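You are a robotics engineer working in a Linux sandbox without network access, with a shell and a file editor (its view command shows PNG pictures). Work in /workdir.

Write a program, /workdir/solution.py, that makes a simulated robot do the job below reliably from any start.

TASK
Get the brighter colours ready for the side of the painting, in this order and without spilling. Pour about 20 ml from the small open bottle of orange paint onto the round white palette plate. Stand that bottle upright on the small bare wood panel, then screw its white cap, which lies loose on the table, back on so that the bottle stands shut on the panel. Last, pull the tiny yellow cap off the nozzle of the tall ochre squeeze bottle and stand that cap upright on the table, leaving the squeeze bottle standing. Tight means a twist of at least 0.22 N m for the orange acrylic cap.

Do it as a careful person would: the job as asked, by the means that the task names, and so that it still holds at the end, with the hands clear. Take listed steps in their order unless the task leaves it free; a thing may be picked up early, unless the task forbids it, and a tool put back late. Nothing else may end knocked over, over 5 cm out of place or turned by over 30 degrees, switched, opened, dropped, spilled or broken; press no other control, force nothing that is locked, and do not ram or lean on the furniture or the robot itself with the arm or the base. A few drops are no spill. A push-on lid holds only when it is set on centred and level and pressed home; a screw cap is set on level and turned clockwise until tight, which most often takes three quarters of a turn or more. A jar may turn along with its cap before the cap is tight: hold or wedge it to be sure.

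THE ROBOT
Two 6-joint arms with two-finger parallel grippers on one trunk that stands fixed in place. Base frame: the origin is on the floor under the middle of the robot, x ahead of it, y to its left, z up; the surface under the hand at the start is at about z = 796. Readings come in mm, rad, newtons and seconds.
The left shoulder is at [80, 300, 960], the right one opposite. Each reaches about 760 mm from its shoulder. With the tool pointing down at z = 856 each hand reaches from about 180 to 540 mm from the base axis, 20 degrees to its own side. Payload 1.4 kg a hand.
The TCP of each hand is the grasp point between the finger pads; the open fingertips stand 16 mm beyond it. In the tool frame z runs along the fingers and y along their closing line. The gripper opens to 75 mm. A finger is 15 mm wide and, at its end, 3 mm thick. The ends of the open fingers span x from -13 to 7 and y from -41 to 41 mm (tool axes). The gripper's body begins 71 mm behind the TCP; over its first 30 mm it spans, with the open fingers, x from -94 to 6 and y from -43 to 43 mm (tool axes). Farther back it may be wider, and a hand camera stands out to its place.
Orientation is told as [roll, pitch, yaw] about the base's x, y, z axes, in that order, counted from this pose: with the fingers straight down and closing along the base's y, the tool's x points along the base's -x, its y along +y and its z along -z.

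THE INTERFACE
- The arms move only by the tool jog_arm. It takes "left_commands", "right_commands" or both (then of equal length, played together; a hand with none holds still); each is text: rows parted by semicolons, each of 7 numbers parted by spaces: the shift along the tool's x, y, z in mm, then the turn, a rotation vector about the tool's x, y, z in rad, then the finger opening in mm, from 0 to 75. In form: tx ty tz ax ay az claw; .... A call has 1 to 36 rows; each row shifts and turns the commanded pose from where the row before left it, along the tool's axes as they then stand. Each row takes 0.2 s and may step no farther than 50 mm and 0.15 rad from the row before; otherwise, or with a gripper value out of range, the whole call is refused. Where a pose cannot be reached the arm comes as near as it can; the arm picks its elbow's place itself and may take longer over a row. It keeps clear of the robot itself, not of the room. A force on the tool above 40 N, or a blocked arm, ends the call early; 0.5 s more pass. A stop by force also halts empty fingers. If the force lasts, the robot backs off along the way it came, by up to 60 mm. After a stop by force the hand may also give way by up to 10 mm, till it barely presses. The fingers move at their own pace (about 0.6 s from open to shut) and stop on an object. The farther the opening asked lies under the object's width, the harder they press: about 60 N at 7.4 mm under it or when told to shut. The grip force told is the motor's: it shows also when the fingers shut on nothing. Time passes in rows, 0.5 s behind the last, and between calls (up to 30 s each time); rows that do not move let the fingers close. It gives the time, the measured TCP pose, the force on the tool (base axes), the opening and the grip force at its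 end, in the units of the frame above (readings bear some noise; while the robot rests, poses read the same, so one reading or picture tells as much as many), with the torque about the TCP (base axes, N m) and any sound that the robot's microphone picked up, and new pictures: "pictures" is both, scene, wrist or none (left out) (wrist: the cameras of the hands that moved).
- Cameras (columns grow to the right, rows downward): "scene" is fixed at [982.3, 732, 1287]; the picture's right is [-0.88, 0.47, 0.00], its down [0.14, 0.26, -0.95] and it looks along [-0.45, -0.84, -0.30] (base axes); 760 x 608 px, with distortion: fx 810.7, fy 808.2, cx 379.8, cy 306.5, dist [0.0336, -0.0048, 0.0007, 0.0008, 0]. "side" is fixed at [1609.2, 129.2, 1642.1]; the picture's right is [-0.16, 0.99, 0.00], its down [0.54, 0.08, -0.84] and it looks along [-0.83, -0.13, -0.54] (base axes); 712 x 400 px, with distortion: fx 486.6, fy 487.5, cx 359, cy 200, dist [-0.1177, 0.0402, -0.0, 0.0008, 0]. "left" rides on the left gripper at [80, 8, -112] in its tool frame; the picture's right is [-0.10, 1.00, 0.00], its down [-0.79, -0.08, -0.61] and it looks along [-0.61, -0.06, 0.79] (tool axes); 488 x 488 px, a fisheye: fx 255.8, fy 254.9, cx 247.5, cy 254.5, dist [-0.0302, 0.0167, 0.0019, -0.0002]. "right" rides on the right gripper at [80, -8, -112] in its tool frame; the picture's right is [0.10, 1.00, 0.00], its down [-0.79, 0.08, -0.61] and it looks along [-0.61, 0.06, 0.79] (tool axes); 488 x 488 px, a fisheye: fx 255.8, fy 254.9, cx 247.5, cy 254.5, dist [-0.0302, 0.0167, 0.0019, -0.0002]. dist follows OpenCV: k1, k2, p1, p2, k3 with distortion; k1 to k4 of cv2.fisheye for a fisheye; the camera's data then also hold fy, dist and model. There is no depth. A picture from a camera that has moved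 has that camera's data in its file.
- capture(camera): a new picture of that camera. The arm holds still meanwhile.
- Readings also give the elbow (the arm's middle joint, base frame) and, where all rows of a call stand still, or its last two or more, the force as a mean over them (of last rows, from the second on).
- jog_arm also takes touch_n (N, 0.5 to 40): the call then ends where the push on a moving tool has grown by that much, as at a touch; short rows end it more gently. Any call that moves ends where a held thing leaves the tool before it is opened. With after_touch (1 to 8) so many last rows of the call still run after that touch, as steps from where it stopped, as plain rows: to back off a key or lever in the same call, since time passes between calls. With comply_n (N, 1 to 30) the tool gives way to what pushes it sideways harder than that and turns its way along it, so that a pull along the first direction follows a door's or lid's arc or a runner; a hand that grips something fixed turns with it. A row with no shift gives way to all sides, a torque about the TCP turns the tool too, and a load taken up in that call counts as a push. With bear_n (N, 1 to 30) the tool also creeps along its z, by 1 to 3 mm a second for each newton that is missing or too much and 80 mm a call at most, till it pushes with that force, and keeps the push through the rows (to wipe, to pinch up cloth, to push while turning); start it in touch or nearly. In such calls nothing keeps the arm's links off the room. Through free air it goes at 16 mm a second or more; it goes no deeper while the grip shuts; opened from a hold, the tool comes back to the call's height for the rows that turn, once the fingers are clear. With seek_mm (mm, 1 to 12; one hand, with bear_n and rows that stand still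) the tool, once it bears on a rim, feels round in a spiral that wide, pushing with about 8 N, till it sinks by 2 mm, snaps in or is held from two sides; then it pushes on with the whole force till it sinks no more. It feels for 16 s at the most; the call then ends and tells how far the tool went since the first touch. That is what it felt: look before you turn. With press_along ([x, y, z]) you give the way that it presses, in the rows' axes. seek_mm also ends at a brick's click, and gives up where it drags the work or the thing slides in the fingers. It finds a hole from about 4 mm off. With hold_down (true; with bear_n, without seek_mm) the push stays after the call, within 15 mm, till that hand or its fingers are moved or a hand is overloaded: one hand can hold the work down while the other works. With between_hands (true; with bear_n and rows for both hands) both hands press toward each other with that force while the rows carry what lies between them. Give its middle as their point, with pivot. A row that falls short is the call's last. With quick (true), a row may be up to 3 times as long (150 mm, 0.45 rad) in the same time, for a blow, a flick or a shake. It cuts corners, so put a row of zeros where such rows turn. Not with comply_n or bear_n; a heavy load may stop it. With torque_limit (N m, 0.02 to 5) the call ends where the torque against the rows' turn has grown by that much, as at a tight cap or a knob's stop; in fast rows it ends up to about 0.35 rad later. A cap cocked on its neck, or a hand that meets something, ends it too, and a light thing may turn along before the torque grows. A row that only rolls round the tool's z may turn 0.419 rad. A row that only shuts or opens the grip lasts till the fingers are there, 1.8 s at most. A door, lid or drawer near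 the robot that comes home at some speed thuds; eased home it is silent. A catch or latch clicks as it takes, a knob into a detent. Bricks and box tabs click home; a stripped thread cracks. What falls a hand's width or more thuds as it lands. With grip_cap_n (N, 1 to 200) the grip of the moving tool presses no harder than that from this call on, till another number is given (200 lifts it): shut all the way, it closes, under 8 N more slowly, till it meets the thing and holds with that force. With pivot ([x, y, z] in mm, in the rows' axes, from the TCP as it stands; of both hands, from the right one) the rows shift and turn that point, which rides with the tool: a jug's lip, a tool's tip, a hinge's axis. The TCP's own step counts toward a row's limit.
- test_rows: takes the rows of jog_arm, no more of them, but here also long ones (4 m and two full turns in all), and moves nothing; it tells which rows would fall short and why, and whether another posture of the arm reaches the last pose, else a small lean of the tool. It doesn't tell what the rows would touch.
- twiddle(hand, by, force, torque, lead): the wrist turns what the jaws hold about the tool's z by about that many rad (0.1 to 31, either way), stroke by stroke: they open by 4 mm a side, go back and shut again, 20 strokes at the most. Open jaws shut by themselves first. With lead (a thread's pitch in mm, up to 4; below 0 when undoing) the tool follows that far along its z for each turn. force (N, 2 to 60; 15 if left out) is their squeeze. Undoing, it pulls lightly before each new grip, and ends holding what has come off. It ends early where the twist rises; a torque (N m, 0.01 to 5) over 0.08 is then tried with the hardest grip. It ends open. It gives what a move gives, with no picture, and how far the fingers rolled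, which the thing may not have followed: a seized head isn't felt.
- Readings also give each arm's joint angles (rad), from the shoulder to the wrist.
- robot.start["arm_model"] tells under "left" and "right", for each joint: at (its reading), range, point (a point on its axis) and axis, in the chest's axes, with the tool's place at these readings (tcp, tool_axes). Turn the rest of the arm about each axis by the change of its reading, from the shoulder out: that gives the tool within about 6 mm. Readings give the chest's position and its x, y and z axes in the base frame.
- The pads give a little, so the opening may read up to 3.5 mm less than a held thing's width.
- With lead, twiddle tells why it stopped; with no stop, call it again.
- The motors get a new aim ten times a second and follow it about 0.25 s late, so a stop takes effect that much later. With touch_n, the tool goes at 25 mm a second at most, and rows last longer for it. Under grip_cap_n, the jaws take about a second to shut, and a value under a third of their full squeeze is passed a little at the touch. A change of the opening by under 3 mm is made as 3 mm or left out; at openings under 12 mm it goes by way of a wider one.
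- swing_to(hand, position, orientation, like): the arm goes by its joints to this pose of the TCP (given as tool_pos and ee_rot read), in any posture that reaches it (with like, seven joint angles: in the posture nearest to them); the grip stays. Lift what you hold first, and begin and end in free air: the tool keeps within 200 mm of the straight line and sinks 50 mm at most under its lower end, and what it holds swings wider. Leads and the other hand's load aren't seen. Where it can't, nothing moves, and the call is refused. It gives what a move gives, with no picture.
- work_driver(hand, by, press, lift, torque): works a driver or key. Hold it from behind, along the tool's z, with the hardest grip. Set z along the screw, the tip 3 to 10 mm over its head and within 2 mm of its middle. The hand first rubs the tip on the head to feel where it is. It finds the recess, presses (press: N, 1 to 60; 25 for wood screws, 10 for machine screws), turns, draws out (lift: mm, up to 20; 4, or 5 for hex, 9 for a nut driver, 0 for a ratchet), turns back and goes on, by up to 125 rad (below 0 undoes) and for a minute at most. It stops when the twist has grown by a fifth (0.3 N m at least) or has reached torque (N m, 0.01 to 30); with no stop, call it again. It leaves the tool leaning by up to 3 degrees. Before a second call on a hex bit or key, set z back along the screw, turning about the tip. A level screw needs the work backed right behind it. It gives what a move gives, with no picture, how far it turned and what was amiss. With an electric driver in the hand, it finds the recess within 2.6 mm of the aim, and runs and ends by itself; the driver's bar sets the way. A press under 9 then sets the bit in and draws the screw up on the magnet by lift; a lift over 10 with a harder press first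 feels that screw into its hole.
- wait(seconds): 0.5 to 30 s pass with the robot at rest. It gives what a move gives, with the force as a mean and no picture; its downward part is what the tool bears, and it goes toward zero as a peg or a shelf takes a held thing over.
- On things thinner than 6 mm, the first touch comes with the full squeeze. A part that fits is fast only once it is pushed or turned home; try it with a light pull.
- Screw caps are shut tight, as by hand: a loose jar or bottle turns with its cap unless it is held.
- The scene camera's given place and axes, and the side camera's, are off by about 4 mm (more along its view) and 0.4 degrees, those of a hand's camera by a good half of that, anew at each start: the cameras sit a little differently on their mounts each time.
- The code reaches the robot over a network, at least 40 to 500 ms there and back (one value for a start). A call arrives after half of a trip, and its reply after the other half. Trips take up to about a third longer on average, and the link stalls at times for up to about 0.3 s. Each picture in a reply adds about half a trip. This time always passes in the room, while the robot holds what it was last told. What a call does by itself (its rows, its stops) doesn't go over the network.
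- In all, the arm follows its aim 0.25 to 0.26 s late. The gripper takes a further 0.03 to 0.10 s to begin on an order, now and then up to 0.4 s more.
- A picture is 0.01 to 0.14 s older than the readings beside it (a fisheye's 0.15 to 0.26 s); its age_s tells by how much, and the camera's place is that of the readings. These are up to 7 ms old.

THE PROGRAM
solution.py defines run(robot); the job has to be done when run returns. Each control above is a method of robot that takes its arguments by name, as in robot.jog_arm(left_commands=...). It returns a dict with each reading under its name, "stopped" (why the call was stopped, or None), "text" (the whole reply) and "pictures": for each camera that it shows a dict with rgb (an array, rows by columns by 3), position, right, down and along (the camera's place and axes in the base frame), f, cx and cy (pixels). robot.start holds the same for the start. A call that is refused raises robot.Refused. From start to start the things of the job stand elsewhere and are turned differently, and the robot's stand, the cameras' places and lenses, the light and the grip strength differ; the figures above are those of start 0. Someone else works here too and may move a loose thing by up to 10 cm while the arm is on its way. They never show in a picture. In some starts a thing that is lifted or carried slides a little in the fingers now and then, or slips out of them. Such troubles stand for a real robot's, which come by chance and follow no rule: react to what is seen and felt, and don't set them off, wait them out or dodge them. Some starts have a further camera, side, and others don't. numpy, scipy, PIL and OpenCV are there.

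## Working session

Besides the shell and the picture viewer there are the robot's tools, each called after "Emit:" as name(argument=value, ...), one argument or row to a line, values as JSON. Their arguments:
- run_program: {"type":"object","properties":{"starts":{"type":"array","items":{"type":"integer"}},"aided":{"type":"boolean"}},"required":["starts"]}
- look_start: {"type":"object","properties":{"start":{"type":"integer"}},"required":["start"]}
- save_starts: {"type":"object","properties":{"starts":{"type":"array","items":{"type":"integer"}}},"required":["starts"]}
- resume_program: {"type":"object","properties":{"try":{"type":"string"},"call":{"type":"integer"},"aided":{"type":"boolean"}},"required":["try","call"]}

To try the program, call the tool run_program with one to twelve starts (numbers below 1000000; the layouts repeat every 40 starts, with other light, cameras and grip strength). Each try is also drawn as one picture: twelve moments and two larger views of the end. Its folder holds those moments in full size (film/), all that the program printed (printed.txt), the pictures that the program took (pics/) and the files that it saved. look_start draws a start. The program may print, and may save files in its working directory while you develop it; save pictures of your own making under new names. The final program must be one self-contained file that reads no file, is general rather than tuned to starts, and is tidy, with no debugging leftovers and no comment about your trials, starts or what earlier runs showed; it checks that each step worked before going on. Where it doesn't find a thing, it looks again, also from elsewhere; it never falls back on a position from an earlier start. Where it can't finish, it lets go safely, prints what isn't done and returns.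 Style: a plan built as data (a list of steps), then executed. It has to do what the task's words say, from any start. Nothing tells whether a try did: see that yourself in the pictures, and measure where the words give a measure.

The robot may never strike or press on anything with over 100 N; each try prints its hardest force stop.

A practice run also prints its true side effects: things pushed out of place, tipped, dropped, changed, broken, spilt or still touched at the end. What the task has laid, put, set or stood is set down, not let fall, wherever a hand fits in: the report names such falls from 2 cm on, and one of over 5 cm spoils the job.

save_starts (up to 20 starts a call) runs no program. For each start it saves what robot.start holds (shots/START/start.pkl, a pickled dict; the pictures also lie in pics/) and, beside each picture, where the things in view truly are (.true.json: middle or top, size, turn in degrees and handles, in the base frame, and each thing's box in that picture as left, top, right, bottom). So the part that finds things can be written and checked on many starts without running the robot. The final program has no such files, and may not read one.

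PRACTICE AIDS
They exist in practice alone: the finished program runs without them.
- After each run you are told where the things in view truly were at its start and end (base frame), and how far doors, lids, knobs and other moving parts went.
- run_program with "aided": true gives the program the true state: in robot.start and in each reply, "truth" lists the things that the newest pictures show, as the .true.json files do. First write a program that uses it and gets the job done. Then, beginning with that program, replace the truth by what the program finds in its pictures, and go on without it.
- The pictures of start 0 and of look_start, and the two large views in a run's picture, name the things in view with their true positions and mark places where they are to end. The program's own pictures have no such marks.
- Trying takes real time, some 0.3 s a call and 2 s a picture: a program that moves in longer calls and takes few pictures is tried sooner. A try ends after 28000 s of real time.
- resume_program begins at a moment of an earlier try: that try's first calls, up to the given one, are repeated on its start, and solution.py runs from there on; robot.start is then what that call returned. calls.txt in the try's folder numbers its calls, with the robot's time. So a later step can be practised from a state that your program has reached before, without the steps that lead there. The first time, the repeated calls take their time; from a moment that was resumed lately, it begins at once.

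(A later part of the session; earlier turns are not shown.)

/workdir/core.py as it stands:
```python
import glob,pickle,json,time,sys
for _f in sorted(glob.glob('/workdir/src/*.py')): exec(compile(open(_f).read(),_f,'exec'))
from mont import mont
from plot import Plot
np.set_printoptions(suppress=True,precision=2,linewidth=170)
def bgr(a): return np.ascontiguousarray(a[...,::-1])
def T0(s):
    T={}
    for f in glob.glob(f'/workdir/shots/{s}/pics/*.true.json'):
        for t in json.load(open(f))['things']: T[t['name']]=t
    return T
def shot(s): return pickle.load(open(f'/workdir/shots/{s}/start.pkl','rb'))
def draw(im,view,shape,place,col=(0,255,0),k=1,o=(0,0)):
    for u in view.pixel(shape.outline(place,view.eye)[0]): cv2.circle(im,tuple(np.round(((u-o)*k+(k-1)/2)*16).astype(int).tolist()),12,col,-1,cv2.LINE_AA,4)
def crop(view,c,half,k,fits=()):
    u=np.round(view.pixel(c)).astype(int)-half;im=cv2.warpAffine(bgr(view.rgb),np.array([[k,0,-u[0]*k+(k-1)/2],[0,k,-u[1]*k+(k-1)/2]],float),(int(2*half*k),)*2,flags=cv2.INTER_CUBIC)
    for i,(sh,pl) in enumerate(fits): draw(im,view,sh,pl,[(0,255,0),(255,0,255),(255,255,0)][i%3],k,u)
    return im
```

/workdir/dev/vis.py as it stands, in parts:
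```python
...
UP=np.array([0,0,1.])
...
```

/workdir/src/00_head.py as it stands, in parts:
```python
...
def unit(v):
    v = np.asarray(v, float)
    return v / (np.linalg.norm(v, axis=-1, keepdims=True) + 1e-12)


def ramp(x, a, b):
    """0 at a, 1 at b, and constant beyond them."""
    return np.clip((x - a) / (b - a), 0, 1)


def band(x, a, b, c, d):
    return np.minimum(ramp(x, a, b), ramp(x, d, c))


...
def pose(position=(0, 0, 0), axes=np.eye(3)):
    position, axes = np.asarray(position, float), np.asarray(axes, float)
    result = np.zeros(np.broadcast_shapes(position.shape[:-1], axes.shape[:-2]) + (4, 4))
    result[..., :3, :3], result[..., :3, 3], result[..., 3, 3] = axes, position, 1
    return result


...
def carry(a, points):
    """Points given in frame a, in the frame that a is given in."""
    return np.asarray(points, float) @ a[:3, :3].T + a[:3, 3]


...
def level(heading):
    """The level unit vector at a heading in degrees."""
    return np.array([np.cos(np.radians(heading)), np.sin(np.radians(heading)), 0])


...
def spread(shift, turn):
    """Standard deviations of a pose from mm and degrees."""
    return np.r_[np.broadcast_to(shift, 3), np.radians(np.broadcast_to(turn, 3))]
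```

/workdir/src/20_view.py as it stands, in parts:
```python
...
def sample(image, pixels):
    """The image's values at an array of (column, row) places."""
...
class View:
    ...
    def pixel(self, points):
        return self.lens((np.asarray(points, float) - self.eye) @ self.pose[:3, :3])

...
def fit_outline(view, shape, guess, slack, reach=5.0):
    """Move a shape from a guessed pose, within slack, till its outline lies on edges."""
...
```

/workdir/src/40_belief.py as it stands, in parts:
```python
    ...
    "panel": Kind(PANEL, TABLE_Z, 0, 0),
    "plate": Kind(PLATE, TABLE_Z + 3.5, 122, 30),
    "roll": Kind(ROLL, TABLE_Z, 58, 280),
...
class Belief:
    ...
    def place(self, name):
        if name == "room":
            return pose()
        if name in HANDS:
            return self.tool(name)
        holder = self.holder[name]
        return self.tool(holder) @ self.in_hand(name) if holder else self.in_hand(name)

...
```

View /workdir/v/a.png

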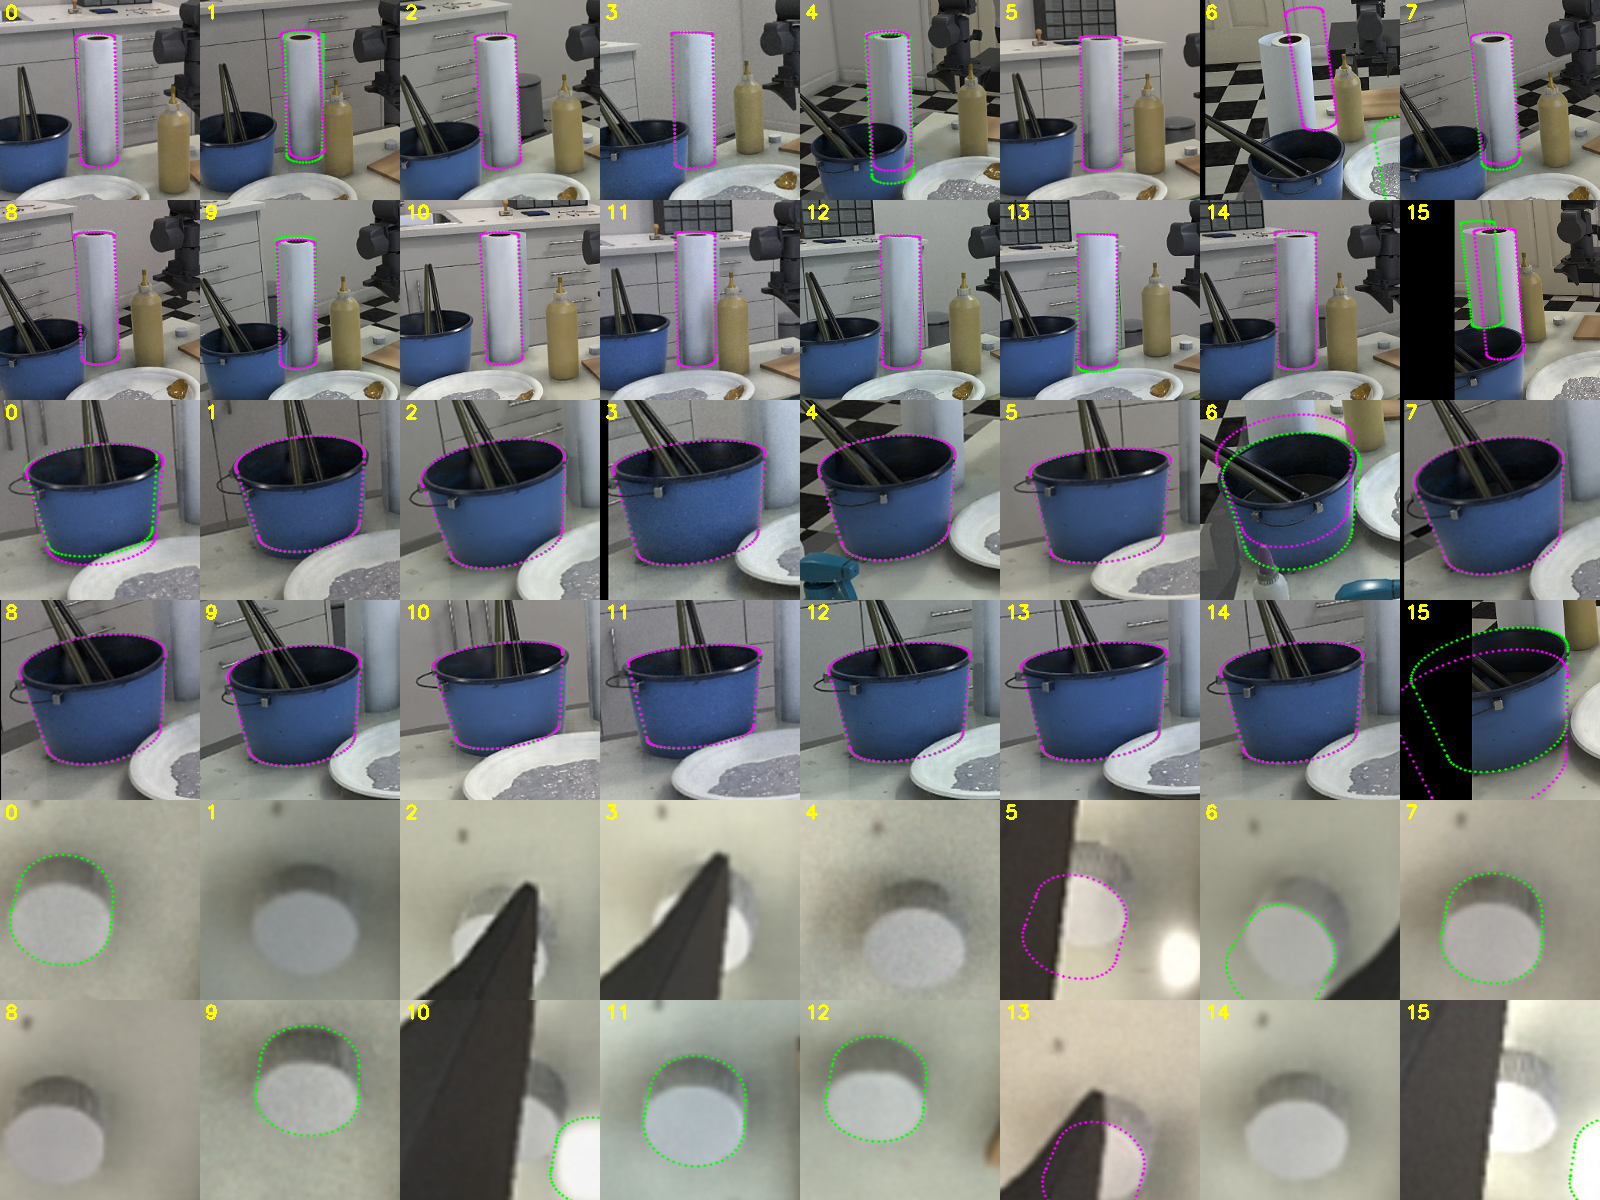

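```bash
cd /workdir; cat > src/30_shapes.py <<'E'


# ---------------------------------------------------------------- the things' shapes

class Shape:
    """Something with an outline; its origin is its middle."""
    own = False
    turns = (0,)

    def probes(self, eye):
        """Points to sample for a quick match, with the eye in the x z plane: inside and outside."""
        points, outward, plain = self.outline(pose(), eye)
        pick = np.flatnonzero(~plain)
        pick = pick[np.argsort(np.arctan2(points[pick, 1], points[pick, 2] - points[pick, 0]))]
        pick = pick[::max(1, len(pick) // 32)]
        depth = np.clip(self.radius / 6, 1.5, 8) * outward[pick]
        return np.stack([points[pick] - depth, points[pick] + depth])

    def match(self, view, pixels):
        """How well each pair of probes suits the shape, from -1 to 1."""
        inside, outside = sample(view.like[self.colour], pixels)
        if self.colour != "white":
            return inside - outside
        step = np.subtract(*sample(view.logs, pixels))
        cooler = np.clip((step[..., 2] - step[..., 1]) / 0.05, -1, 1)
        return inside * (ramp(step[..., 1], 0.02, 0.12) + cooler * outside) / 2


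class Turned(Shape):
    """A solid of revolution about z, from its profile of (height, radius)."""

    def __init__(self, colour, profile, spacing, plain=()):
        self.colour, self.spacing, self.plain = colour, spacing, plain
        self.profile = np.array(profile, float)
        self.height, self.radius = self.profile.max(0)

    def radius_at(self, height):
        heights = self.profile[:, 0] + np.arange(len(self.profile)) * 1e-4
        return np.interp(height, heights, self.profile[:, 1], left=-1, right=-1)

    def outline(self, place, eye):
        """Points on the outline seen from eye, their outward normals, and which lack the colour."""
        axis = place[:3, 2]
        foot = place[:3, 3] - axis * self.height / 2
        eye_height = (eye - foot) @ axis
        toward = unit(eye - foot - eye_height * axis)
        distance = (eye - foot) @ toward
        rows = []
        for (low, r0), (high, r1) in zip(self.profile[:-1], self.profile[1:]):
            if high - low < 1.5:
                continue
            flare = (r1 - r0) / (high - low)
            spacing = self.spacing / (2 if r0 < 0.7 * self.radius else 1)
            count = max(1, round(np.hypot(high - low, r1 - r0) / spacing))
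            for share in (np.arange(count) + 0.5) / count:
                height, radius = low + share * (high - low), r0 + share * (r1 - r0)
                cosine = (radius + flare * (eye_height - height)) / (distance + 1e-9)
                if abs(cosine) < 1:
                    rows += [(height, radius, side * np.arccos(cosine), flare, 0) for side in (-1, 1)]
        for height, radius in self.profile:
            count = max(12, int(8 * radius / self.spacing))
            rows += [(height, radius, (k + 0.5) * 2 * np.pi / count, 0, 1) for k in range(count)]
        height, radius, angle, flare, ring = np.array(rows).T
        radial = np.cos(angle)[:, None] * toward + np.sin(angle)[:, None] * np.cross(axis, toward)
        points = foot + height[:, None] * axis + radius[:, None] * radial
        across = np.cross(points - eye, np.cross(axis, radial))
        across *= np.sign((across * radial).sum(1))[:, None]
        outward = unit(np.where(ring[:, None] > 0, across, radial - flare[:, None] * axis))

        depths = np.linspace(-1, 1, 81)
        depths *= np.abs(depths) * self.radius * 3
        free = np.ones(len(points), bool)
        for gap in np.array([1, 4]) * max(0.15, self.radius * 0.006):
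            beside = points + gap * outward
            line = (beside - foot)[:, None] + depths[:, None] * unit(beside - eye)[:, None]
            along = line @ axis
            off = np.sqrt(np.maximum((line * line).sum(-1) - along * along, 0))
            free &= ~(off < self.radius_at(along)).any(1)
        free |= self.creases(height, eye_height)
        plain = np.zeros(len(points), bool)
        for low, high in self.plain:
            plain |= (height > low) & (height <= high)
        return points[free], outward[free], plain[free]

    def creases(self, height, eye_height):
        """Which rim points show as edges though they lie within the outline."""
        return False

    def hull(self, place):
        ring = np.array([level(heading) for heading in range(0, 360, 20)])
        return carry(place, np.vstack([radius * ring + (height - self.height / 2) * UP
                                       for height, radius in self.profile]))


class Lid(Turned):
    """A white cap: an even, bright, cool disc over a darker wall, on a pale ground."""

    def creases(self, height, eye_height):
        return (height == self.height) & (eye_height > 2 * self.height)

    def probes(self, eye):
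        ring = np.array([level(heading) for heading in range(15, 360, 30)])
        top = UP * self.height / 2
        wall = np.array([level(heading) for heading in np.linspace(-50, 50, 12)])
        return np.stack([top + 0.75 * self.radius * ring, top + 1.25 * self.radius * ring,
                         self.radius * wall - top / 3, 2.3 * self.radius * ring - top])

    def match(self, view, pixels):
        disc, beside, wall, ground = sample(view.logs, pixels)
        step = disc - beside
        brighter = band(step[..., 1], -0.02, 0.08, 0.8, 1.2)
        cooler = np.clip((disc - ground) @ [0, -20, 20], -1, 1)
        shaded = ramp(np.median(ground[..., 1], 1, keepdims=True) - wall[..., 1], -0.05, 0.1)
        uneven = np.abs(disc[..., 1] - np.median(disc[..., 1], 1, keepdims=True))
        dark = ramp(disc[..., 1] - ground[..., 1], 0.6, 1)
        white = sample(view.like["white"], pixels[0])
        return white * (brighter + cooler + shaded) / 3 - np.minimum(3 * uneven, 1) - dark / 2


def polyline(corners, spacing):
    """Evenly spread points along a chain of corners, and the chain's direction at each."""
    points, tangents = [], []
    for a, b in zip(corners[:-1], corners[1:]):
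        count = max(1, round(np.linalg.norm(b - a) / spacing))
        points += [a + (b - a) * (k + 0.5) / count for k in range(count)]
        tangents += [unit(b - a)] * count
    return np.array(points), np.array(tangents)


class Board(Shape):
    """A flat rectangular board."""
    turns = range(0, 180, 10)

    def __init__(self, colour, width, length, height):
        self.colour, self.height, self.radius = colour, height, min(width, length) / 2
        signs = np.array([(1, 1, 1), (-1, 1, 1), (-1, -1, 1), (1, -1, 1), (1, 1, 1)])
        self.corners = signs * [width / 2, length / 2, height / 2]

    def outline(self, place, eye):
        points, tangents = polyline(carry(place, self.corners), 6)
        outward = np.cross(tangents, place[:3, 2])
        facing = ((eye - points) * outward).sum(1) > 0
        return points - facing[:, None] * self.height * place[:3, 2], outward, np.zeros_like(facing)

    def probes(self, eye):
        return super().probes(UP * 1e3)


class Fingers(Shape):
    """The ends of the two fingers as their own hand's camera sees them; the origin is the TCP."""
    own, colour = True, "black"
    EDGE = np.array([(-28.8, 0, -19), (-5.8, 0, 15.1), (5.2, 0, 16.2),
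                     (5.6, 3.4, 15.6), (6.2, 6.8, -11.6), (6.7, 19, -41.6)], float)

    def __init__(self, opening):
        self.opening = opening

    def outline(self, place, eye):
        points, outward = [], []
        for side in (1, -1):
            corners = carry(place, (self.EDGE + [0, self.opening / 2, 0]) * [1, side, 1])
            along, tangents = polyline(corners, 2)
            points.append(along)
            outward.append(side * unit(np.cross(tangents, along - eye)))
        points = np.vstack(points)
        return points, np.vstack(outward), np.zeros(len(points), bool)

    def hulls(self, place):
        """Convex point sets that cover the fingers and the gripper's body."""
        tip = np.vstack([self.EDGE[:5], (6, 0, -12)])
        root = np.vstack([self.EDGE[[0, 4]], (-25, 0, -12), (6, 0, -12), (6, 0, -60),
                          (6, 27, -58), (6, 27, -68), (-60, 0, -62)])
        sets = [(part + [0, self.opening / 2, 0]) * [1, side, 1]
                for part in (tip, root) for side in (1, -1)]
        sets.append([(7, y, z) for y in (-50, -25, 0, 25, 50) for z in (-65, -96)])
        sets.append([(-20, y, z) for y in (-30, 30) for z in (-90, -130, -180)])
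        return [carry(place, points) for points in sets]


BOTTLE = Turned("orange", [(0, 21), (4, 23.8), (92, 23.8), (96.5, 22.3), (114.5, 13.3), (114.5, 14.7),
                           (116.7, 14.7), (116.7, 11.8), (133, 11.8)],
                4, plain=[(13, 40), (56, 80), (113, 117)])
SQUEEZE_PROFILE = [(0, 29.6), (3.2, 31.5), (144, 31.5), (154.5, 26.3), (158.6, 23.2), (165.5, 13),
                   (165.5, 14.5), (179.2, 14.5), (179.2, 9), (183.9, 8), (188, 4.9), (199.5, 3.3)]
SQUEEZE = Turned("ochre", SQUEEZE_PROFILE + [(199.5, 4.3), (210.3, 4.4)], 6, plain=[(158, 178)])
CAP = Lid("white", [(0, 15), (16, 15)], 2.5)
TIP = Turned("ochre", [(0, 4.3), (10.8, 4.4)], 1)
PLATE = Turned("white", [(0, 119.5), (3, 119.5)], 12)
ROLL = Turned("white", [(0, 40), (279, 40)], 9)
PAIL = Turned("blue", [(0, 72), (112, 88)], 9, plain=[(105, 112)])
PANEL = Board("wood", 127, 152, 9)


def likeness(view, shape, places):
    """For a shape standing at each place (x, y, z, turn): how well it matches the picture."""
    scores = np.zeros(len(places))
    toward = view.eye - places[:, :3]
    distance = np.linalg.norm(toward, axis=1)
    heading = places[:, 3] if len(shape.turns) > 1 else np.arctan2(toward[:, 1], toward[:, 0])
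    groups = np.round(7 * np.arcsin(toward[:, 2] / distance)) + 100 * np.round(2 * np.log(distance))
    for group in np.unique(groups):
        index = np.flatnonzero(groups == group)
        probes = shape.probes(np.array([np.hypot(*toward[index, :2].T).mean(), 0, toward[index, 2].mean()]))
        turn = rot(-heading[index, None] * UP)
        pixels = view.pixel(places[index, None, :3] + probes[:, None] @ turn)
        seen = sample(view.clear, pixels[:2]).prod(0)
        scores[index] = (shape.match(view, pixels) * seen).sum(1) / np.maximum(seen.sum(1), 0.7 * seen.shape[1])
    return scores


def search(view, shape, floor, centre, radius, tries=4):
    """Fits of a shape that stands at height floor near centre, as (merit, fit), the best first."""
    steps = np.arange(-radius, radius, np.clip(shape.radius / 5, 2, 10))
    x, y, turn = (v.ravel() for v in np.meshgrid(centre[0] + steps, centre[1] + steps, np.radians(shape.turns)))
    places = np.column_stack([x, y, 0 * x + floor + shape.height / 2, turn])
    size = view.focal[0] * shape.radius / np.linalg.norm(places[:, :3] - view.eye, axis=1)
    usable = (np.abs(view.pixel(places[:, :3]) - view.centre) < view.centre + size[:, None]).all(1)
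    usable &= (size > 5) & (size < view.focal[0]) & (np.hypot(x - centre[0], y - centre[1]) < radius)
    places, found = places[usable], []
    scores = likeness(view, shape, places)
    for _ in range(tries):
        if not len(scores) or scores.max() < 0.1:
            break
        best = scores.argmax()
        guess = pose(places[best, :3], rot(places[best, 3] * UP))
        fit = fit_outline(view, shape, guess, spread([25, 25, 8], [1, 1, 10]), 4)
        if fit:
            found.append((scores[best] + fit.share, fit))
        scores[np.linalg.norm(places[:, :3] - places[best, :3], axis=1) < min(2 * shape.radius, 50)] = -1
    return sorted(found, key=lambda entry: -entry[0])
E
sed -i 's/Kind(PLATE, TABLE_Z + 3.5, 122, 30)/Kind(PLATE, TABLE_Z + 26, 122, 33)/' src/40_belief.py
python3 t6.py cap right;python3 t6.py plate scene; python3 t6.py cap scene | tail -12;  cp v/cap.png v/a.png;python3 t6.py cap right >/dev/null
```

```text
2 0.4s 0.90 sh0.15 e285 | 0.89 sh0.30 e152 | 0.74 sh0.16 e278 | 0.71 sh0.14 e280 BAD
3 0.4s 0.88 sh0.16 e296 | 0.73 sh0.16 e276 | 0.72 sh0.14 e124 | 0.72 sh0.13 e283 BAD
5 0.4s 1.11 sh0.42 e308 | 0.98 sh0.35 e247 | 0.83 sh0.26 e279 | 0.82 sh0.25 e291 BAD
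10 0.4s 1.37 sh0.84 e60 | 1.07 sh0.45 e286 | 1.03 sh0.51 e320 | 0.91 sh0.37 e277 BAD
13 0.4s 1.10 sh0.52 e266 | 0.93 sh0.36 e274 | 0.79 sh0.24 e263 | 0.74 sh0.18 e173 BAD
15 0.4s 1.25 sh0.64 e133 | 1.02 sh0.36 e260 | 0.84 sh0.23 e342 | 0.78 sh0.14 e325 BAD
20 0.4s 1.04 sh0.44 e277 | 0.99 sh0.29 e120 | 0.96 sh0.24 e286 | 0.75 sh0.14 e311 BAD
27 0.4s 1.08 sh0.45 e291 | 1.03 sh0.42 e71 | 0.88 sh0.29 e191 | 0.84 sh0.16 e107 BAD
29 0.3s 1.57 sh0.99 e423 | 1.09 sh0.40 e309 | 0.79 sh0.16 e284 | 0.75 sh0.15 e272 BAD
30 0.4s 1.08 sh0.53 e326 | 1.01 sh0.40 e293 | 1.00 sh0.37 e302 | 0.80 sh0.16 e308 BAD
34 0.4s 1.20 sh0.63 e386 | 0.90 sh0.17 e293 | 0.77 sh0.17 e294 | 0.74 sh0.15 e285 BAD
35 0.3s 1.54 sh0.78 e104 | 1.03 sh0.37 e263 | 0.85 sh0.28 e261 | 0.73 sh0.16 e263 BAD
37 0.4s 1.01 sh0.29 e328 | 0.97 sh0.38 e257 | 0.80 sh0.19 e262 | 0.78 sh0.16 e317 BAD
38 0.4s 1.01 sh0.43 e262 | 0.99 sh0.38 e241 | 0.92 sh0.23 e284 | 0.75 sh0.14 e320 BAD
39 0.4s 1.18 sh0.69 e297 | 1.09 sh0.59 e199 | 1.00 sh0.30 e337 | 0.91 sh0.35 e271 BAD
cap right dx dy dz merit share wrong dt: med [10.79  0.61 -4.7   1.75  0.84  1.23  0.36] p10 [-108.17  -10.57  -13.45    1.04    0.43    1.01    0.33] p90 [ 56.87 290.27   1.31   1.9    0.96   1.54   0.41]
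0 0.1s 1.75 sh1.00 e31 | 0.85 sh0.55 e537 | 0.83 sh0.51 e36 | 0.82 sh0.48 e387 BAD
17 0.1s 1.76 sh1.00 e31 | 1.13 sh0.85 e19 | 0.86 sh0.58 e117 | 0.73 sh0.46 e203 BAD
23 0.1s 1.68 sh1.00 e33 | 1.23 sh0.91 e69 | 0.88 sh0.54 e83 | 0.78 sh0.46 e422 BAD
24 0.1s 1.69 sh1.00 e32 | 0.89 sh0.56 e51 | 0.83 sh0.52 e166 | 0.74 sh0.35 e328 BAD
plate scene dx dy dz merit share wrong dt: med [11.82 15.16 16.11  1.68  1.    1.    0.1 ] p10 [ 4.78  4.93 11.86  1.65  1.    0.86  0.1 ] p90 [20.37 24.86 19.71  1.76  1.    1.16  0.11]
8 0.3s 1.42 sh0.69 e79 | 1.28 sh0.56 e70 | 1.22 sh0.48 e214 | 0.92 sh0.29 e504 BAD
11 0.3s 1.47 sh0.77 e95 | 1.35 sh0.59 e352 | 1.34 sh0.60 e75 | 1.25 sh0.51 e228 BAD
12 0.5s 1.57 sh0.84 e169 | 1.55 sh0.83 e187 | 1.52 sh0.80 e265 | 1.45 sh0.74 e174 BAD
14 0.3s 1.51 sh0.83 e100 | 1.47 sh0.73 e205 | 1.40 sh0.69 e65 | 1.35 sh0.67 e43 BAD
21 0.3s 1.42 sh0.78 e208 | 1.33 sh0.65 e69 | 1.18 sh0.50 e73 | 1.16 sh0.47 e551 BAD
22 0.3s 1.71 sh0.99 e37 | 1.68 sh0.93 e311 | 1.42 sh0.74 e222 | 1.26 sh0.57 e79 BAD
23 0.3s 1.44 sh0.77 e210 | 1.43 sh0.77 e353 | 1.39 sh0.73 e46 | 1.37 sh0.66 e76 BAD
26 0.4s 1.58 sh0.85 e207 | 1.47 sh0.78 e565 | 1.46 sh0.80 e17 | 1.45 sh0.76 e61 BAD
28 0.3s 1.56 sh0.91 e174 | 1.51 sh0.91 e482 | 1.45 sh0.79 e58 | 1.43 sh0.74 e202 BAD
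32 0.3s 1.56 sh0.81 e53 | 1.35 sh0.73 e337 | 1.27 sh0.69 e294 | 1.25 sh0.59 e149 BAD
37 0.3s 1.48 sh0.73 e137 | 1.36 sh0.66 e26 | 1.29 sh0.65 e188 | 1.17 sh0.47 e571 BAD
cap scene dx dy dz merit share wrong dt: med [-0.19  2.72 -3.65  1.67  0.92  1.48  0.32] p10 [-69.84 -22.   -12.27   1.44   0.77   1.3    0.3 ] p90 [205.17  89.12   4.49   1.78   1.     1.58   0.45]
```

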